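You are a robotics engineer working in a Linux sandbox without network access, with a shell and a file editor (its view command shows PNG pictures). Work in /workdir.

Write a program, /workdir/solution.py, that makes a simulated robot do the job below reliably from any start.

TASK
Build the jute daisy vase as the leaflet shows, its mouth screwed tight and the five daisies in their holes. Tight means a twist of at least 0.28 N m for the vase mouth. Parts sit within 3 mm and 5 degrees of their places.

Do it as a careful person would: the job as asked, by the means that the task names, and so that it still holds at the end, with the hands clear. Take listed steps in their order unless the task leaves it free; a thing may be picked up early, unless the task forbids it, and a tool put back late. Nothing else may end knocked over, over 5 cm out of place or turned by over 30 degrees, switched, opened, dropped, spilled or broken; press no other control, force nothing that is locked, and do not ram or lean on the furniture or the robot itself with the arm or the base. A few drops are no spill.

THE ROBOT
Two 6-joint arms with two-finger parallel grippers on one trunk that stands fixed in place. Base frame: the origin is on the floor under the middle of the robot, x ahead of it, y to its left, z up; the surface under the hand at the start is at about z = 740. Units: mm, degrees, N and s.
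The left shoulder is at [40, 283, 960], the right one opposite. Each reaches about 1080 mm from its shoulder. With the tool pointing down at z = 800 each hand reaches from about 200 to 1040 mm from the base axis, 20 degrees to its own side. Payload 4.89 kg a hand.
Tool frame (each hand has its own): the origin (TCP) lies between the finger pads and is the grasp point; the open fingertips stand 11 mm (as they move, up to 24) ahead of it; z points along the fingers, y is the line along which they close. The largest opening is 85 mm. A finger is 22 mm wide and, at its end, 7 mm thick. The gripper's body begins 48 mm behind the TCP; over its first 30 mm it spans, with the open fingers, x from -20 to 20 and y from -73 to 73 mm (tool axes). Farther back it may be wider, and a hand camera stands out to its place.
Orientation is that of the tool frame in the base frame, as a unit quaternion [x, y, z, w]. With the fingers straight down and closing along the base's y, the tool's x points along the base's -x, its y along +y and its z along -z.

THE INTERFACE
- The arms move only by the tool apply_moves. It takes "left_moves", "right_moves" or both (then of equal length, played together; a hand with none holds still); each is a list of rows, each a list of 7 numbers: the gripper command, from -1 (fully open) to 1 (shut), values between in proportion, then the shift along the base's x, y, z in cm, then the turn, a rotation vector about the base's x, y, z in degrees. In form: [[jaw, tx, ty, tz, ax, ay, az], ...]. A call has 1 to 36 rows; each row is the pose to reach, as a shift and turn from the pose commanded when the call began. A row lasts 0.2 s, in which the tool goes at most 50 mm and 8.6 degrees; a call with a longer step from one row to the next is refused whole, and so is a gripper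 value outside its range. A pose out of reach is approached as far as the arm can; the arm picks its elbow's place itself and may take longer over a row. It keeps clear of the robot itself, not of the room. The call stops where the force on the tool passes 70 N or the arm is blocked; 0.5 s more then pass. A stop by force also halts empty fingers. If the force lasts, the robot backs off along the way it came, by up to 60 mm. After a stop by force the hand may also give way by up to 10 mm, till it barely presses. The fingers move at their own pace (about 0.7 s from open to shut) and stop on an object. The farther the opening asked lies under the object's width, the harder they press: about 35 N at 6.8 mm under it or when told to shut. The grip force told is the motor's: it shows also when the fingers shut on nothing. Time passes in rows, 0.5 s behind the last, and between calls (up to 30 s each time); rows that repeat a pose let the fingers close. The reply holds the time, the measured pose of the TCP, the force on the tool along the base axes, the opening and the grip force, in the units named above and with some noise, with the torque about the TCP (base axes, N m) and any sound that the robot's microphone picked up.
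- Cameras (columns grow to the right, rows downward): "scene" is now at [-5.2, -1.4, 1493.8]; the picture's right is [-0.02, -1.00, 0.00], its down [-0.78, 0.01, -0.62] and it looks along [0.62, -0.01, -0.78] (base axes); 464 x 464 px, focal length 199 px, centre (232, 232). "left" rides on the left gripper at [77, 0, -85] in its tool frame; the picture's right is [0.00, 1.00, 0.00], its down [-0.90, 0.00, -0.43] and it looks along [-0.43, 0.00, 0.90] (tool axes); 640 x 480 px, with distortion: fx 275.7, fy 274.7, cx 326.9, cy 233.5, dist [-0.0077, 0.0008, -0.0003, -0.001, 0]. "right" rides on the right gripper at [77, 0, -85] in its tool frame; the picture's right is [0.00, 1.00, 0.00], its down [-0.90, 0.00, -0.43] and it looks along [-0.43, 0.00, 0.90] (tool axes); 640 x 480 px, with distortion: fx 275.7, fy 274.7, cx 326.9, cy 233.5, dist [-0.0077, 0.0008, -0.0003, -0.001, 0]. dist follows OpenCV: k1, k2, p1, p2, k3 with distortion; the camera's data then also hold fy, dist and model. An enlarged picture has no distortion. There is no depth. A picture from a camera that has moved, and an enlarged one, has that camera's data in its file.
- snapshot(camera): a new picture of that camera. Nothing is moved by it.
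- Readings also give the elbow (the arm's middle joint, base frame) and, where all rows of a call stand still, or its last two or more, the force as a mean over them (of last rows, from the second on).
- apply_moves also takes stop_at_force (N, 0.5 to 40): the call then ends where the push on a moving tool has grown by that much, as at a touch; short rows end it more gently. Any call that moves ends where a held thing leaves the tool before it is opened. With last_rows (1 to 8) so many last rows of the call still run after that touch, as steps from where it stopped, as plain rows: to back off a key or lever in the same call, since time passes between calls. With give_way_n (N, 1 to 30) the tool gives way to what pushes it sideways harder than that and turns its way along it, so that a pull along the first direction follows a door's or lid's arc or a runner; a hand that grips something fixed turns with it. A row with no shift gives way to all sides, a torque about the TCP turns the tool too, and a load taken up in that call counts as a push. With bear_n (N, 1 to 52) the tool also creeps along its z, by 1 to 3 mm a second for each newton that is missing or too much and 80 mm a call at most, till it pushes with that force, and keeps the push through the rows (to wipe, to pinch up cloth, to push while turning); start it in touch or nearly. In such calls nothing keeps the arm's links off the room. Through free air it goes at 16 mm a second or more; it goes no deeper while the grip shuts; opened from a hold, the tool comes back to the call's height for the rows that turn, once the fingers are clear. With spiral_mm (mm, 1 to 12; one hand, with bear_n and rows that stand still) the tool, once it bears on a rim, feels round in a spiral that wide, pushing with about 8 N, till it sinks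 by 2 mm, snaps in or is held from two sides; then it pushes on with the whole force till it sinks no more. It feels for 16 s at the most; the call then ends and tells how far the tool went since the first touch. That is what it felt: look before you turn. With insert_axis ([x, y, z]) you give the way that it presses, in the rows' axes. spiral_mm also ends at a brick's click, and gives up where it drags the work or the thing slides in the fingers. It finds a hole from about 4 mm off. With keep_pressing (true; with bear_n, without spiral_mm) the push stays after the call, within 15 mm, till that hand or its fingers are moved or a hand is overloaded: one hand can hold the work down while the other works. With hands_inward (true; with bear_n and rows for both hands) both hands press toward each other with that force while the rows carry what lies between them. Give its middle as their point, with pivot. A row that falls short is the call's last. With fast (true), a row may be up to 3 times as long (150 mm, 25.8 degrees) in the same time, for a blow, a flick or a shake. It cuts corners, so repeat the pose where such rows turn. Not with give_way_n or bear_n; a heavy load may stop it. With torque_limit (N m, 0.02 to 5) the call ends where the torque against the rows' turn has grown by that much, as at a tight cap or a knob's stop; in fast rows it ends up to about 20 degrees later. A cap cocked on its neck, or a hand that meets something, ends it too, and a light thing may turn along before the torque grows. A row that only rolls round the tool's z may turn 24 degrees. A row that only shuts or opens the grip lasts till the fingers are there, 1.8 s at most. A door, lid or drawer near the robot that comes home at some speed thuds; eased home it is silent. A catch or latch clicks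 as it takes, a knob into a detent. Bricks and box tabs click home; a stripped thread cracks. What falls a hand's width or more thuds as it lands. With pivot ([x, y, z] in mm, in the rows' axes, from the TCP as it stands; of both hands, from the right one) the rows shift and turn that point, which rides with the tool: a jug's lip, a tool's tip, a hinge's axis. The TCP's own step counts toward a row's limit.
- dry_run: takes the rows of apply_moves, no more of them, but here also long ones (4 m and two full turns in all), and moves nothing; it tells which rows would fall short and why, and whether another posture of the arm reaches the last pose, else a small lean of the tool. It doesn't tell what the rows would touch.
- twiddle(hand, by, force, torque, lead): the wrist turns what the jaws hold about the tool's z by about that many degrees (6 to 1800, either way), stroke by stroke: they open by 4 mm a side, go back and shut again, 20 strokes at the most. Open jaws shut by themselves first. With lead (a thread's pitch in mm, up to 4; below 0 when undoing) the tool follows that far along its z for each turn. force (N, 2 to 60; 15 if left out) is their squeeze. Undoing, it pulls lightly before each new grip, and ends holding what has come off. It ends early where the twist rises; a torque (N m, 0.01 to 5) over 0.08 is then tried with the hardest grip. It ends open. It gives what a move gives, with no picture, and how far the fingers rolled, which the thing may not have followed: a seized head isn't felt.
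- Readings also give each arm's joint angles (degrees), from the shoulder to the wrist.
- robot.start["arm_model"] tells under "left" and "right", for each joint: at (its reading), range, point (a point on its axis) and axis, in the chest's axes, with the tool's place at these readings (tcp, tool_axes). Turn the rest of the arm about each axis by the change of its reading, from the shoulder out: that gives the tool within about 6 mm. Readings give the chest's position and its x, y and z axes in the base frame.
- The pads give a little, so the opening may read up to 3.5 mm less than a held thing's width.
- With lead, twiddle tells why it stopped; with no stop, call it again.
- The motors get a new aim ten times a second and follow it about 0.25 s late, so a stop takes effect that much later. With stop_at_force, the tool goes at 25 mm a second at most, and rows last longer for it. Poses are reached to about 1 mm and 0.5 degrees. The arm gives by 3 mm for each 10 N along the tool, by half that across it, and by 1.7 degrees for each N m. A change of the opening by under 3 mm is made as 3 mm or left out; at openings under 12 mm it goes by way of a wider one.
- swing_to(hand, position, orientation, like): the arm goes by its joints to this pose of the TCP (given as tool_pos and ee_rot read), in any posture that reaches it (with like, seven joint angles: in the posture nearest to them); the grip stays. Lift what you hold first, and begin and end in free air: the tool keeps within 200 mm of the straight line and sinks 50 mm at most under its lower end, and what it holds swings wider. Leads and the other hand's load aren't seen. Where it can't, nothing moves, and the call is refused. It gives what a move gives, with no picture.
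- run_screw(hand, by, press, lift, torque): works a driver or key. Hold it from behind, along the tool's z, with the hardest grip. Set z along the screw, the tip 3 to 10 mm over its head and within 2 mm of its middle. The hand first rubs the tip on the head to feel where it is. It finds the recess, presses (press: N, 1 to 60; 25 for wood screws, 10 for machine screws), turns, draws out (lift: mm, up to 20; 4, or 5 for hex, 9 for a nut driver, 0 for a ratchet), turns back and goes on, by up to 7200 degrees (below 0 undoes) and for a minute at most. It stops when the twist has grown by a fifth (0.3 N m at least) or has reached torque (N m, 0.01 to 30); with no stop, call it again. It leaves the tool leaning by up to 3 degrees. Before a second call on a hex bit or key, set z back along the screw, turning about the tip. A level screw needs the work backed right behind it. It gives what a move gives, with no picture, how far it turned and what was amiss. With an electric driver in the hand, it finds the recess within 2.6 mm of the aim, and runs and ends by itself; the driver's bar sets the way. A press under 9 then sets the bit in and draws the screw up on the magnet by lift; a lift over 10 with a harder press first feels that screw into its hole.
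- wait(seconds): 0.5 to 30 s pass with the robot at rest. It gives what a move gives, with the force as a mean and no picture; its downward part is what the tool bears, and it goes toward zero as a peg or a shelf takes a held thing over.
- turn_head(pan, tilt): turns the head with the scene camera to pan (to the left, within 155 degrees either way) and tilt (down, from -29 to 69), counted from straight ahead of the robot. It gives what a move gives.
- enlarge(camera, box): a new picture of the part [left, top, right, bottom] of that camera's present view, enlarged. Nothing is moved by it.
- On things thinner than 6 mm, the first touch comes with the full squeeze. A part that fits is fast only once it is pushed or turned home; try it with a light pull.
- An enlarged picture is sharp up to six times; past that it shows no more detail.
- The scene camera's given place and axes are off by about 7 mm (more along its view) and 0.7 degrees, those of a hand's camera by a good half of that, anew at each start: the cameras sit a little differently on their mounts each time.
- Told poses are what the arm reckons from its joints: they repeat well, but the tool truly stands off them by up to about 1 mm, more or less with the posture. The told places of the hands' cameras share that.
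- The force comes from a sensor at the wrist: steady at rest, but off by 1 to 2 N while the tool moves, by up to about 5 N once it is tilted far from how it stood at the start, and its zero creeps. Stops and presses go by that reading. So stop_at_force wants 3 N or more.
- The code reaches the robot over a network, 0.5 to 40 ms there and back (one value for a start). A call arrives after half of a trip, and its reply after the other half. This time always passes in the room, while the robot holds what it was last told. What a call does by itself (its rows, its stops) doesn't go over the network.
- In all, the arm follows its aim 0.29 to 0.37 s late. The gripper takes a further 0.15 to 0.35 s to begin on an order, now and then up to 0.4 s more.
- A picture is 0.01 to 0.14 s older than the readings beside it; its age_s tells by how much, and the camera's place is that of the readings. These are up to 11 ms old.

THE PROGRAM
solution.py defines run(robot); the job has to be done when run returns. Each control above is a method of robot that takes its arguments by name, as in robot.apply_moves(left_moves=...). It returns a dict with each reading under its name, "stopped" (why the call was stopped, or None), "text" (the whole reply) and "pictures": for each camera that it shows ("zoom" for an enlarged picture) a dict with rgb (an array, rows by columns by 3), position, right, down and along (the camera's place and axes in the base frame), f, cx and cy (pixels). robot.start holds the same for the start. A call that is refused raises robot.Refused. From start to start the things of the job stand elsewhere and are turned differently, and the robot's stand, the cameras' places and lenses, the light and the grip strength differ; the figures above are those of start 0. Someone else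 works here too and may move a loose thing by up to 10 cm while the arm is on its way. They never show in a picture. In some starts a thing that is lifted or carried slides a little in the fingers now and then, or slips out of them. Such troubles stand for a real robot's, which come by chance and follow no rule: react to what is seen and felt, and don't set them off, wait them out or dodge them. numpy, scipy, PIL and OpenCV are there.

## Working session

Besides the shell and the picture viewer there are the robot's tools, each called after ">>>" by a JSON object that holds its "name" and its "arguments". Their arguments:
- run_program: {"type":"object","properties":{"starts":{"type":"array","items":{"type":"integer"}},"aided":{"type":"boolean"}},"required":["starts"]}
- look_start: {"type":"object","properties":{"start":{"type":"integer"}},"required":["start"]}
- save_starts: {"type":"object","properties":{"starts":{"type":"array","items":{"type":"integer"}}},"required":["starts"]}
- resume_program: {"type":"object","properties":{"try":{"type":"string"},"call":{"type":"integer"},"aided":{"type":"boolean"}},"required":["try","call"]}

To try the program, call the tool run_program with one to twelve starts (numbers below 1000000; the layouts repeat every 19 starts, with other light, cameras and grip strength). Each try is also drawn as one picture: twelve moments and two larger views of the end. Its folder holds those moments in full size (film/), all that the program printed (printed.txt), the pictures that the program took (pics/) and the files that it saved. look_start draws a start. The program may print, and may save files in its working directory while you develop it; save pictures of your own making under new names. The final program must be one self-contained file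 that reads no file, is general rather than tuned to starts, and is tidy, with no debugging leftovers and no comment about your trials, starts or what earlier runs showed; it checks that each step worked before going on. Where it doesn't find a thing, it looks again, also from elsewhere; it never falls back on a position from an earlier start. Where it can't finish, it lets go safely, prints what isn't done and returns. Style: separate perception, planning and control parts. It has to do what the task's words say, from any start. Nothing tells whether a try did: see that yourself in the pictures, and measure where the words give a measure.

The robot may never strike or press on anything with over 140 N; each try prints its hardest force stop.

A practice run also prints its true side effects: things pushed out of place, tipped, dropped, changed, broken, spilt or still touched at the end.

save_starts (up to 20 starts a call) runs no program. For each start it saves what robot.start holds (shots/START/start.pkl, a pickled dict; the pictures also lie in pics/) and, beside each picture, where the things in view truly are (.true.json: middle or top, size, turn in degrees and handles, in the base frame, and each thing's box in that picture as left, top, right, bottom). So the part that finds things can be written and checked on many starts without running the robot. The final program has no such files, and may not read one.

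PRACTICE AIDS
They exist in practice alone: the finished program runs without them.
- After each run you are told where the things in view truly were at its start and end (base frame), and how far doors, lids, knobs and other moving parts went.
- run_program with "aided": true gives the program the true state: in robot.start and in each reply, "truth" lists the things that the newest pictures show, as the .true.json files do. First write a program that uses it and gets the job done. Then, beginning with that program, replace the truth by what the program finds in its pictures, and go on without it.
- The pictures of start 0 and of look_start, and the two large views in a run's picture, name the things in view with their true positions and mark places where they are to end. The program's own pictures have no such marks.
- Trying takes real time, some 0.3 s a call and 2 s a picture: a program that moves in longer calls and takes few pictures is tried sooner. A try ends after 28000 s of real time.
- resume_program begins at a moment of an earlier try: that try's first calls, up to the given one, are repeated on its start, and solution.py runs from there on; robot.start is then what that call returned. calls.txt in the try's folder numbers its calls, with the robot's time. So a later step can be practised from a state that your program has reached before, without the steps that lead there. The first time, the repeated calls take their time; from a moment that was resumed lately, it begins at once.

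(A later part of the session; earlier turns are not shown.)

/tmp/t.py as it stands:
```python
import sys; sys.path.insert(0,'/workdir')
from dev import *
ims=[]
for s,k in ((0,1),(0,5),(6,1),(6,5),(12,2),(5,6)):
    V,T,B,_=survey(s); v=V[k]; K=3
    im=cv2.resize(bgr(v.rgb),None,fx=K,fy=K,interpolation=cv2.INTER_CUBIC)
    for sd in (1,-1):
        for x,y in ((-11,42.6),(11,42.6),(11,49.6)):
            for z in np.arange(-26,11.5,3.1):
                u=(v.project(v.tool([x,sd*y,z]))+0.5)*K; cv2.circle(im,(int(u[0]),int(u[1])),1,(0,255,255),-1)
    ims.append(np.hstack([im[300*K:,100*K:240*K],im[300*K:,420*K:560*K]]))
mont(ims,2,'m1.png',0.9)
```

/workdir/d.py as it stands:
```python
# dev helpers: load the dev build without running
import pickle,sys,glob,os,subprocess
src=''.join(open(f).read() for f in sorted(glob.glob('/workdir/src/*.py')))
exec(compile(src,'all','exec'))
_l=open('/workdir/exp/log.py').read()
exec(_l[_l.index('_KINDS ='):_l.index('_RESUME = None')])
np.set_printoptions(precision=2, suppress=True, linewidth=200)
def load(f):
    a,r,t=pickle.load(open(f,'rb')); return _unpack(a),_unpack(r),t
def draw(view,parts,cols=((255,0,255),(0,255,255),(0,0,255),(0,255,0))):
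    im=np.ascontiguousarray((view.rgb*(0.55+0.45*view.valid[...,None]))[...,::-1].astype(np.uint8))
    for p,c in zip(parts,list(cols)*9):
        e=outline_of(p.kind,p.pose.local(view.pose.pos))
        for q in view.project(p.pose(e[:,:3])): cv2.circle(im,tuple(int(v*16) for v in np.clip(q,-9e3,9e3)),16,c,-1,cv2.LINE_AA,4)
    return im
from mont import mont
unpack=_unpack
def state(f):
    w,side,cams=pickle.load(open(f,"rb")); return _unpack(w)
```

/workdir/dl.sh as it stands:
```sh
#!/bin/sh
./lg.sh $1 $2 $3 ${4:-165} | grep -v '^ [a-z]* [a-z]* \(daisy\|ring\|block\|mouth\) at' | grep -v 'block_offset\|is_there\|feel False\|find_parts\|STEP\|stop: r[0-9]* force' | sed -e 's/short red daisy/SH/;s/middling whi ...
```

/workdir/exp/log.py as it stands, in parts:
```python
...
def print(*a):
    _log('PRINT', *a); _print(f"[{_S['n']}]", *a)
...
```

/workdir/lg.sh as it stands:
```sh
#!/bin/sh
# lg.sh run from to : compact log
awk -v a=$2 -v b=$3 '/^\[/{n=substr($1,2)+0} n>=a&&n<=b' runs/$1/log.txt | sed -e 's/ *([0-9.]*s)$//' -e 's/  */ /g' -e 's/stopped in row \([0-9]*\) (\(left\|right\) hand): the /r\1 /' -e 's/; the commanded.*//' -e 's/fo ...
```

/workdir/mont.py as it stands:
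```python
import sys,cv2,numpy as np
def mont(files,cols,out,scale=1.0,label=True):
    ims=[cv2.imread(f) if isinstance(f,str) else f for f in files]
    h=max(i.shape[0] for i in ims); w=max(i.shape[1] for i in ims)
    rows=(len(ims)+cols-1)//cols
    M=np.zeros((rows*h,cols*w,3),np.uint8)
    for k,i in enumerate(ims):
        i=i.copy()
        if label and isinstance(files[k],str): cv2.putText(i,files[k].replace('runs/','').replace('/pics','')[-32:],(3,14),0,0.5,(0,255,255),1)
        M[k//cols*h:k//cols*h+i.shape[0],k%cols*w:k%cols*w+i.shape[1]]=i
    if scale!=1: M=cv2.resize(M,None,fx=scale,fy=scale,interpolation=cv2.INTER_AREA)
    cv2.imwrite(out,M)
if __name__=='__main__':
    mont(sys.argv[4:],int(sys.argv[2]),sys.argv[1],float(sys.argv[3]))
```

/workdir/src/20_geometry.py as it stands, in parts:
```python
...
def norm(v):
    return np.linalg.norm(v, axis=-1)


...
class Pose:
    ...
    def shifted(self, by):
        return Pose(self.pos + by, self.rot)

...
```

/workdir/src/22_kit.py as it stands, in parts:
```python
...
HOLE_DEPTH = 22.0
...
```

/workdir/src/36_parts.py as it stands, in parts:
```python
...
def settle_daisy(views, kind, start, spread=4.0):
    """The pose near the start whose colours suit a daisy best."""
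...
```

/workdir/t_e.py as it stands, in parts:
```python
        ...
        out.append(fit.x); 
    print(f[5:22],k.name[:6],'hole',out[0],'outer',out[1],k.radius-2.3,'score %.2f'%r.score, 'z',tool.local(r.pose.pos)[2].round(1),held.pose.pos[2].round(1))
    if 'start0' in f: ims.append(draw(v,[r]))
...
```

```bash
cd /workdir && ./dl.sh 026_start0 220 500 200; cat t.py
```

```text
[220 399] fit_built stem block at [675.31 55.55 888.72] tilt 0.6 score 0.95 err [0.31 0.55 -0.28] tt 0 off [-0.16 -0.05 -0.28]
[220 399] pm SH side -1 builds True slant 60 lean 15 w 29.0 cost 1.2
[220 399] pm SH side 1 builds True slant 80 lean 24 w 29.0 cost 6.8
[225 407] refit SH at [766.48 -329.01 756.23] tilt 72.6 score 0.78 err [0.6 1.08 0.07] tt 75 moved 2.4
[225 407] pm SH side -1 builds True slant 60 lean 13 w 29.0 cost 0.9
[231 416] grip True gap 23.3 of 29.0 squeeze 9.1
[235 424] fhd SH at [675.16 78.52 963.51] tilt 4.8 score 0.79 err [0.06 1.53 1.59] tt 3 slid [-1.77 -0.64 2.6] turned [-0.07 4.97 0.19]
[239 427] fhd SH at [675.61 72.63 958.61] tilt 3.3 score 0.76 err [0.49 -0.01 0.64] tt 2 slid [1.73 -0.07 -1.41] turned [-0.05 -3.28 0.09]
[245 434] feel True left [-0.1 0.31 1.91] F [-1.1 -0.2 -0.1] gap 23.3 sq 9.4
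[247 434] fhd SH at [674.67 74.67 931.66] tilt 4.6 score 0.35 err [0.87 1.6 -0.26] tt 1 slid [1.03 0.39 0.] turned [0.19 -4.05 -0.33]
[247 434] PRINT SH: it can't be made out in the fingers; looking again.
[250 444] feel True left [0.91 0.54 3.78] F [0. 0.1 1.] gap 23.3 sq 9.8
[269 475] pm SH side 1 builds True slant 80 lean 23 w 29.0 cost 6.7
[273 484] refit SH at [761.66 49.28 763.06] tilt 89.5 score 0.72 err [1.13 -0.31 -1.15] tt 90 moved 1.9
[273 484] pm SH side 1 builds True slant 80 lean 22 w 29.0 cost 7.4
[279 494] grip True gap 23.3 of 29.0 squeeze 8.6
[285 507] fhd SH at [675.43 37.82 964.04] tilt 1.7 score 0.67 err [0.7 1.17 0.05] tt 0 slid [-0.12 0.49 -1.34] turned [-0.02 -1.34 0.11]
[289 509] fhd SH at [675.62 36.5 958.98] tilt 0.3 score 0.60 err [0.7 1.39 -0.02] tt 2 slid [0.02 0.03 -0.2] turned [0. -0.28 -0.01]
[295 516] feel True left [-0.29 -0.71 1.46] F [1.2 -0.7 -0.1] gap 23.3 sq 9.3
[297 516] fhd SH at [675.93 33.96 937.31] tilt 32.1 score 0.50 err [-3.87 10.76 8.97] tt 2 slid [-5.61 0.13 0.74] turned [-0.13 32.05 -0.87]
[299 519] PRINT SH: it sits askew in the fingers; looking again.
[301 525] feel True left [1.06 -0.12 25.51] F [1.1 0.5 -0.3] gap 23.3 sq 8.2
[337 594] pm SH side 1 builds True slant 60 lean 17 w 29.0 cost 1.4
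[337 594] pm SH side 1 builds True slant 60 lean 16 w 29.0 cost 1.1
[341 603] refit SH at [527.98 67.76 756.61] tilt 71.9 score 0.74 err [-0.84 -0.54 0.15] tt 75 moved 2.6
[341 603] pm SH side 1 builds True slant 60 lean 12 w 29.0 cost 0.8
[347 611] grip True gap 23.3 of 29.0 squeeze 9.5
[351 620] fhd SH at [675.64 35.36 961.98] tilt 4.7 score 0.74 err [0.78 2.4 -0.94] tt 0 slid [0.76 0.2 1.05] turned [-0.03 -4.52 0.07]
[355 622] fhd SH at [675.67 35.13 959.51] tilt 1.6 score 0.66 err [0.83 1.77 -0.48] tt 5 slid [-0.68 -0.15 1.08] turned [-0.07 1.52 0.08]
[363 628] fhd SH at [675.25 34.12 931.75] tilt 0.2 score 0.65 err [0.31 -0.84 -0.25] tt 3 slid [-1.6 0.27 1.72] turned [-0.13 0.13 0.2]
[367 632] fit_built SH at [675.36 33.91 932.34] tilt 3.4 score 0.69 err [0.26 0.34 0.38] tt 3 off [-0.08 -2.44 -0.16]
[367 632] pm SH side 1 builds True slant 60 lean 17 w 29.0 cost 1.1
[371 638] refit SH at [499.28 19.98 754.88] tilt 74.7 score 0.78 err [0.52 0.82 -0.44] tt 75 moved 4.7
[371 638] pm SH side 1 builds True slant 60 lean 15 w 29.0 cost 1.1
[377 647] grip True gap 23.3 of 29.0 squeeze 11.3
[381 654] fhd SH at [675.89 75.48 999.49] tilt 0.8 score 0.84 err [0.2 0.6 0.49] tt 1 slid [0.24 0.97 -0.5] turned [-0.37 0.45 0.63]
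[385 657] fhd SH at [675.22 74.5 960.1] tilt 0.6 score 0.67 err [0.44 0.63 0.1] tt 0 slid [-0.45 -0.08 -0.25] turned [-0.19 0.37 0.32]
[391 664] feel True left [-0.14 -0.19 2.17] F [0.9 -1.1 -0.5] gap 23.3 sq 11.3
[393 664] fhd SH at [674.28 83.67 933.61] tilt 26.6 score 0.32 err [-1.45 20.38 4.14] tt 0 slid [3.68 -0.35 -8.42] turned [-0.28 26.55 -0.9]
[393 664] PRINT SH: it can't be made out in the fingers; looking again.
[432 742] pm SH side 1 builds True slant 60 lean 17 w 29.0 cost 1.1
[436 753] refit SH at [527.85 40.24 754.21] tilt 73.9 score 0.79 err [0.21 0.31 -1.46] tt 75 moved 1.5
[436 753] pm SH side 1 builds True slant 60 lean 14 w 29.0 cost 1.1
[442 762] grip True gap 22.8 of 29.0 squeeze 9.7
[446 768] fhd SH at [676.11 75.46 998.4] tilt 2.0 score 0.83 err [0.13 0.29 0.41] tt 2 slid [0.38 0.77 -1.31] turned [0.02 2.04 -0.04]
[450 772] fhd SH at [674.89 74.55 959.41] tilt 1.0 score 0.68 err [-0.1 0.12 0.42] tt 0 slid [0.09 -0.03 0.05] turned [0. -1.18 -0.01]
[456 779] feel True left [0.23 -0.32 1.32] F [0.2 -1.2 -0.2] gap 22.8 sq 10.1
[458 779] fhd SH at [675.3 74.67 931.47] tilt 0.7 score 0.46 err [0.3 0.39 -0.52] tt 1 slid [0.46 -0.09 -0.05] turned [0.01 -0.57 -0.01]
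[462 782] fit_built SH at [675.35 75.04 932.86] tilt 2.5 score 0.52 err [-0.68 0.95 0.88] tt 0 off [0.17 0.29 0.36]
[462 782] pm MI side 1 builds False slant 90 lean 22 w 9.0 cost 3.3
[462 782] pm MI side 1 builds False slant -130 lean 50 w 4.6 cost 4.9
[466 795] refit MI at [700.65 -238.4 762.22] tilt 82.0 score 0.76 err [-0.13 0.06 -0.66] tt 80 moved 1.2
[466 795] pm MI side 1 builds False slant 90 lean 21 w 9.0 cost 3.3
[472 805] grip True gap 6.7 of 9.0 squeeze 34.8
[477 814] pm MI side 1 builds False slant -130 lean 50 w 4.6 cost 4.9
[477 814] pm MI side 1 builds True slant 60 lean 20 w 29.0 cost 1.3
[481 822] refit MI at [488.51 20.49 754.53] tilt 79.6 score 0.70 err [0.63 -0.09 -0.79] tt 80 moved 2.6
[481 822] pm MI side 1 builds True slant 60 lean 20 w 29.0 cost 1.4
[487 831] grip True gap 22.8 of 29.0 squeeze 8.6
[491 838] fhd MI at [694.41 55.68 1021.15] tilt 1.5 score 0.83 err [0.31 0.57 0.16] tt 0 slid [-0.4 0.29 -0.39] turned [-0.12 1.73 0.23]
[495 842] fhd MI at [694.52 56.32 981.01] tilt 1.3 score 0.81 err [0.87 0.57 0.02] tt 1 slid [0.26 -0.13 -0.52] turned [-0.04 -1.31 0.08]
from d import *
from multiprocessing import Pool
cv2.setNumThreads(1)
def err(p,t):
    w=p.kind.name.split()[0]; c=p.pose((p.kind.top+p.kind.bottom)/2*Z)
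    x=min([x for x in t if x['name'].startswith(w)],key=lambda x:norm(np.array(x['centre'])-c))
    return norm(c-x['centre']), abs(angle_between(p.pose.axis,Z)-x['tilt']), c-x['centre']
def one(f):
    a,r,t=load(f)
    if a[4]>0: return None
    n=fit_held_daisy(*a[:4])
    tipz=(a[2]@a[1].pose)(a[1].kind.bottom*Z)[2]
    e0,e1=err(r,t),err(n,t)
    return f[9:23],r.kind.name[:3],round(tipz),e0[0],e0[1],r.score,e1[0],e1[1],n.score,e1[2]
R=[x for x in Pool(2).map(one,sorted(glob.glob('runs/026*/d*_fit_held_daisy*'))) if x]
for x in R:
    if x[6]>1.8 or x[7]>2.2 or x[8]<0.55 or x[4]>3: print(x[0],x[1],x[2],'old %.1f %.1f %.2f new %.1f %.1f %.2f'%x[3:9],x[9])
print(len(R),np.sqrt(np.mean(np.array([x[3:9] for x in R])**2,0)),np.median([x[3:9] for x in R],0))
```

```bash
cd /workdir && ls runs/026_start0 | grep -v '^[ds][0-9]'; ./dl.sh 026_start0 495 900 200; for s in 14 2 7 3 4; do echo == $s; ./lg.sh 026_start$s 0 2000 200 | grep 'fit_built.*daisy'; done
```

```text
calls.txt
film
film.png
log.txt
pics
printed.txt
solution.py
[495 842] fhd MI at [694.52 56.32 981.01] tilt 1.3 score 0.81 err [0.87 0.57 0.02] tt 1 slid [0.26 -0.13 -0.52] turned [-0.04 -1.31 0.08]
[501 849] feel True left [0.31 0.24 1.54] F [0.4 -0.9 -0.4] gap 22.8 sq 8.6
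[503 849] fhd MI at [694.9 56.49 954.27] tilt 0.3 score 0.70 err [-0.03 0.34 0.27] tt 0 slid [0.04 0.13 -0.61] turned [-0. -0.38 0.01]
[507 852] fit_built MI at [691.31 53.12 954.29] tilt 3.9 score 0.52 err [0.19 0.59 0.37] tt 4 off [-3.2 -2.56 -0.21]
[507 852] pm MI side 1 builds False slant -130 lean 50 w 4.6 cost 4.9
[511 863] refit MI at [764.77 -62.72 752.8] tilt 179.1 score 0.52 err [1.21 0.57 -0.2] tt 180 moved 1.9
[511 863] pm MI side 1 builds False slant -130 lean 49 w 4.6 cost 4.9
[517 874] grip True gap 3.6 of 4.6 squeeze 30.9
[523 890] pm MI side 1 builds True slant 60 lean 20 w 29.0 cost 1.4
[527 898] refit MI at [487.73 83.43 757.97] tilt 79.7 score 0.00 err [10.06 4.11 2.69] tt 80 moved 6.0
[527 898] PRINT MI: it is not where it was; looking again.
[562 968] pm MI side -1 builds True slant 60 lean 21 w 29.0 cost 1.6
[567 984] refit MI at [470.47 73.8 755.88] tilt 79.3 score 0.69 err [1.3 1.01 0.38] tt 80 moved 1.2
[567 984] pm MI side -1 builds True slant 50 lean 29 w 29.0 cost 1.8
[573 992] grip True gap 22.8 of 29.0 squeeze 7.6
[577 998] fhd MI at [657.77 57. 1042.21] tilt 1.3 score 0.69 err [0.09 0.57 0.22] tt 1 slid [-1.42 -0.21 1.79] turned [-0.21 1.25 0.25]
[581 1003] fhd MI at [656.54 55.44 981.93] tilt 1.2 score 0.38 err [0.99 1.01 0.94] tt 1 slid [-0.26 -0.08 -0.02] turned [0.19 -0.97 -0.23]
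[581 1003] PRINT MI: it can't be made out in the fingers; looking again.
[604 1046] pm MI side 1 builds True slant 70 lean 15 w 29.0 cost 2.4
[608 1055] refit MI at [540.39 73.58 754.54] tilt 79.5 score 0.74 err [0.32 -0.16 -0.83] tt 80 moved 1.1
[608 1055] pm MI side 1 builds True slant 70 lean 14 w 29.0 cost 2.3
[614 1064] grip True gap 23.3 of 29.0 squeeze 8.4
[618 1070] fhd MI at [655.58 56.31 1042.28] tilt 0.4 score 0.79 err [0.76 0.12 -0.72] tt 1 slid [0.75 0.4 -0.46] turned [-0.08 -0.4 0.2]
[622 1075] fhd MI at [655.6 56.44 981.48] tilt 0.4 score 0.53 err [-0.13 0.42 -0.51] tt 1 slid [0.4 0.32 -1.18] turned [-0.05 -0.27 0.12]
[630 1081] fhd MI at [655.33 56.99 952.96] tilt 2.9 score 0.52 err [0.43 0.61 -0.99] tt 1 slid [1.46 0.2 -1.06] turned [0. -2.72 0.06]
[634 1084] fit_built MI at [655.53 54.72 957.98] tilt 0.8 score 0.47 err [0.03 1.74 3.98] tt 3 off [-0.57 -0.7 3.48]
[634 1084] pm TA side 1 builds True slant 40 lean 42 w 42.0 cost 1.2
[638 1093] refit TA at [726.99 -143.49 847.75] tilt 2.4 score 0.69 err [-0.37 0.41 -2.21] tt 2 moved 1.4
[638 1093] pm TA side 1 builds True slant 40 lean 42 w 42.0 cost 1.3
[644 1102] grip True gap 35.3 of 42.0 squeeze 4.5
[649 1110] fhd TA at [675.62 55.1 1066.28] tilt 0.5 score 0.77 err [0.23 0.26 -1.72] tt 1 slid [-0.05 0.71 0.46] turned [0.4 0.1 -0.34]
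[653 1115] fhd TA at [675.76 55.65 1005.39] tilt 0.2 score 0.50 err [0.62 0.57 -1.61] tt 1 slid [0.05 -0.08 0.1] turned [-0. -0.19 -0.]
[661 1122] fhd TA at [674.84 55.13 976.57] tilt 1.7 score 0.38 err [1.98 -0.74 -2.4] tt 1 slid [-0.33 -0.21 0.28] turned [-1.26 -1.05 1.04]
[661 1122] PRINT TA: it can't be made out in the fingers; looking again.
[700 1199] pm TA side 1 builds True slant 60 lean 19 w 42.0 cost 0.6
[704 1211] refit TA at [508.98 8.09 760.84] tilt 78.7 score 0.77 err [0.45 0.84 -0.37] tt 79 moved 1.6
[704 1211] pm TA side 1 builds True slant 60 lean 19 w 42.0 cost 0.6
[710 1219] grip True gap 34.8 of 42.0 squeeze 4.3
[714 1227] fhd TA at [676.42 54.51 1062.8] tilt 3.4 score 0.80 err [0.88 0.8 -1.12] tt 4 slid [2.56 0.8 3.1] turned [-0.01 -3.2 0.04]
[717 1228] fhd TA at [675.32 56.13 1066.43] tilt 0.1 score 0.78 err [0.26 0.18 -0.57] tt 1 slid [-0.17 -0.24 -0.49] turned [0.02 -0.12 -0.04]
[721 1233] fhd TA at [675.46 55.38 1005.65] tilt 1.6 score 0.39 err [0.31 -0.92 -0.33] tt 1 slid [0.41 0.18 -0.12] turned [0.17 -1.62 -0.25]
[721 1233] PRINT TA: it can't be made out in the fingers; looking again.
[760 1311] pm TA side 1 builds True slant 70 lean 9 w 42.0 cost 0.9
[764 1321] refit TA at [531.14 32.04 760.91] tilt 78.8 score 0.70 err [0.55 -0.09 -0.23] tt 79 moved 1.3
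[764 1321] pm TA side 1 builds True slant 70 lean 9 w 42.0 cost 0.9
[770 1329] grip True gap 34.8 of 42.0 squeeze 3.6
[774 1337] fhd TA at [675.57 55.53 1063.85] tilt 0.1 score 0.80 err [0.67 0.56 -0.15] tt 2 slid [1.91 0.22 0.97] turned [-0.04 0.3 0.12]
[778 1342] fhd TA at [675.7 56.77 1005.07] tilt 1.6 score 0.42 err [0.46 0.44 0.09] tt 2 slid [0.57 0.38 -1.41] turned [-0. -1.71 0.02]
[778 1342] PRINT TA: it can't be made out in the fingers; looking again.
[817 1420] pm TA side 1 builds True slant 60 lean 19 w 42.0 cost 0.6
[821 1430] refit TA at [526.35 29.74 760.78] tilt 78.7 score 0.72 err [0.87 0.52 -0.44] tt 79 moved 1.6
[821 1430] pm TA side 1 builds True slant 60 lean 19 w 42.0 cost 0.6
[827 1438] grip True gap 34.8 of 42.0 squeeze 4.1
[831 1446] fhd TA at [675.17 56.05 1066.34] tilt 0.4 score 0.78 err [0.35 0.32 0.34] tt 0 slid [0.72 0.48 -0.22] turned [-0.22 0.27 0.38]
[835 1450] fhd TA at [675.41 55.49 1005.31] tilt 0.5 score 0.50 err [1.1 0.7 0.32] tt 0 slid [-0.23 -0.09 -0.32] turned [0.06 0.06 -0.11]
[843 1457] fhd TA at [674.95 55.29 978.32] tilt 0.4 score 0.50 err [1.11 0.61 0.32] tt 0 slid [-0.21 -0.06 0.2] turned [-0.02 0.2 0.03]
[847 1460] fit_built TA at [676.08 53.15 977.75] tilt 0.3 score 0.49 err [0.86 0.1 -0.25] tt 3 off [0.78 -2.4 -0.75]
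[847 1460] PRINT The vase is built.
== 14
[285 492] fit_built short red daisy at [723.34 -64.17 931.87] tilt 1.4 score 0.77 err [-0.08 -0.29 -0.12] tt 3 yaw 170.0 off [-1.59 1.11 -0.63]
== 2
[264 439] fit_built short red daisy at [774.62 73.19 931.82] tilt 2.9 score 0.66 err [-1.14 0.14 -0.15] tt 0 yaw 170.0 off [0.24 -0.03 -0.68]
== 7
[441 758] fit_built short red daisy at [724.83 -17.04 931.75] tilt 0.7 score 0.67 err [-0.46 -1.07 -0.24] tt 3 yaw -79.0 off [0.37 -2.32 -0.75]
[536 910] fit_built short red daisy at [724.6 23.41 931.85] tilt 2.7 score 0.61 err [-0.1 1.31 -0.12] tt 0 yaw -143.0 off [0.25 -0.27 -0.65]
[568 953] fit_built middling white daisy at [747.49 -0.34 954.23] tilt 5.5 score 0.67 err [-0.49 0.36 0.39] tt 5 yaw 164.0 off [3.89 -4.86 -0.27]
[575 960] fit_built middling white daisy at [747.61 -0.11 953.18] tilt 4.1 score 0.60 err [0.05 -0.12 -0.73] tt 5 yaw 164.0 off [4. -4.63 -1.32]
[716 1183] fit_built middling white daisy at [742.81 2.14 951.09] tilt 1.9 score 0.00 err [-6.19 22.51 23.11] tt 84 yaw -166.0 off [-0.79 -2.38 -3.41]
== 3
[300 508] fit_built short red daisy at [625.11 -25.82 932.45] tilt 1.3 score 0.66 err [-0.08 -0.35 0.46] tt 2 yaw 171.0 off [-0.1 1.78 -0.05]
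[330 546] fit_built short red daisy at [625.75 -65.78 933.16] tilt 1.7 score 0.60 err [-0.74 -2.3 1.18] tt 0 yaw 31.0 off [0.64 0.23 0.66]
[360 587] fit_built middling white daisy at [640.87 -45.08 954.06] tilt 3.4 score 0.69 err [-0.12 -0.56 0.12] tt 4 yaw -172.0 off [-3.49 1.77 -0.44]
[414 688] fit_built middling white daisy at [604.54 -48.15 955.58] tilt 2.0 score 0.00 err [-37.26 -3.14 1.6] tt 4 yaw -172.0 off [-1.42 -1.39 1.08]
[477 792] fit_built middling white daisy at [609.97 -46.79 954.24] tilt 3.3 score 0.50 err [0.97 -0.55 0.29] tt 3 yaw 40.0 off [4.01 -0.04 -0.26]
== 4
[301 508] fit_built short red daisy at [625.62 126.27 932.83] tilt 2.6 score 0.65 err [0.5 0.2 0.85] tt 3 yaw 102.0 off [0.41 2.24 0.33]
[379 638] fit_built short red daisy at [626.26 87.22 932.63] tilt 2.3 score 0.64 err [0.67 -0.56 0.65] tt 2 yaw -168.0 off [1.06 1.59 0.13]
```

```bash
cd /workdir && export OMP_NUM_THREADS=1 && cat > t.py <<'E'
from d import *
for f in sorted(glob.glob('runs/026*/d*_fit_built*')):
    a,r,t=load(f)
    if a[1].shape!='daisy': continue
    kind=a[1]; head,stem=kind.bodies
    shown = replace(kind, bodies=(head, replace(stem, low=stem.low + HOLE_DEPTH)))
    ro=settle_daisy(a[0],shown,a[2],2.0)
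    ro2=settle_daisy(a[0],shown,a[2].shifted(38*(a[2].pos[0]>0)*X+20*Y),2.0)
    print(f[9:24],kind.name[:3],len(a[0]),'rough %.2f'%ro.score,ro.pose.pos-a[2].pos,'score %.2f'%r.score,'empty %.2f'%ro2.score)
import re
sc={}
for f in glob.glob('runs/026*/log.txt'):
    for l in open(f):
        m=re.match(r'      (\w+) .* score ([\d.]+) err \[(.*)\]',l)
        if m: sc.setdefault(m[1],[]).append((float(m[2]),norm(np.array(m[3].split(),float))))
for k,v in sc.items():
    v=np.array(v); print(k,len(v),np.percentile(v[v[:,1]<8,0],[0,10,50]),'far:',v[v[:,1]>=8].round(2).tolist()[:6])
E
python3 t.py; grep -h 'slipped\|left the tool\|has been moved\|not where' runs/026*/log.txt | cut -c1-150 | head -40
```

```text
start0/d367_fit sho 2 rough 0.75 [-0.41 -2.16 -0.04] score 0.69 empty 0.07
start0/d462_fit sho 2 rough 0.52 [1.04 0.72 0.24] score 0.52 empty 0.10
start0/d507_fit mid 2 rough 0.53 [-2.88 -2.15 -1.52] score 0.52 empty 0.21
start0/d634_fit mid 2 rough 0.45 [-2.2  -1.64  2.82] score 0.47 empty 0.14
start0/d847_fit tal 2 rough 0.52 [-1.66 -0.78  0.15] score 0.49 empty 0.12
start14/d285_fi sho 2 rough 0.84 [-1.43  1.14 -0.51] score 0.77 empty 0.05
start2/d264_fit sho 2 rough 0.80 [-0.43  0.09 -0.53] score 0.66 empty 0.11
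start3/d300_fit sho 2 rough 0.76 [-0.75  1.86 -0.42] score 0.66 empty 0.05
start3/d330_fit sho 2 rough 0.65 [0.72 0.87 1.02] score 0.60 empty 0.11
start3/d360_fit mid 2 rough 0.75 [-1.93  0.54  0.75] score 0.69 empty 0.37
start3/d414_fit mid 3 rough 0.17 [-1.42 -1.39  1.08] score 0.00 empty 0.24
start3/d477_fit mid 2 rough 0.61 [ 1.59 -1.18 -2.22] score 0.50 empty 0.32
start4/d301_fit sho 2 rough 0.80 [-0.02  2.04 -0.33] score 0.65 empty 0.01
start4/d379_fit sho 2 rough 0.70 [ 0.89  1.48 -0.87] score 0.64 empty 0.03
start7/d441_fit sho 2 rough 0.72 [ 0.08 -2.08 -0.13] score 0.67 empty 0.02
start7/d536_fit sho 2 rough 0.62 [ 1.09 -0.66 -0.73] score 0.61 empty 0.03
start7/d568_fit mid 2 rough 0.63 [ 3.   -2.87 -1.  ] score 0.67 empty 0.17
start7/d575_fit mid 3 rough 0.64 [ 3.28 -4.27  0.37] score 0.60 empty 0.19
start7/d716_fit mid 3 rough 0.30 [-0.79 -2.38 -3.41] score 0.00 empty 0.23
stem 9 [0.82 0.82 0.88] far: []
beige 8 [0.79 0.8  0.81] far: []
red 8 [0.72 0.73 0.77] far: []
purple 8 [0.7  0.71 0.76] far: []
green 8 [0.71 0.72 0.78] far: []
vase 8 [0.62 0.63 0.67] far: []
cream 8 [0.46 0.56 0.71] far: []
short 39 [0.35 0.6  0.73] far: []
middling 79 [0.58 0.74 0.81] far: []
tall 51 [0.61 0.63 0.74] far: []
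[527 898] PRINT middling white daisy: it is not where it was; looking again.
[29 64] PRINT green ring: it has been moved; looking again.
[567 1023] PRINT short red daisy: it is not where it was; looking again.
[223 394]    stop: stopped in row 10 (right hand): the held thing left the tool; the commanded pose is now the measured one
[224 396] PRINT stem block: it slipped out of the fingers; looking again.
[406 682]    stop: stopped in row 11 (right hand): the held thing left the tool; the commanded pose is now the measured one
[407 683] PRINT middling white daisy: it slipped out of the fingers; looking again.
[30 65] PRINT green ring: it has been moved; looking again.
[708 1175]    stop: stopped in row 24 (left hand): the held thing left the tool; the commanded pose is now the measured one
[709 1176] PRINT middling white daisy: it slipped out of the fingers; looking again.
```

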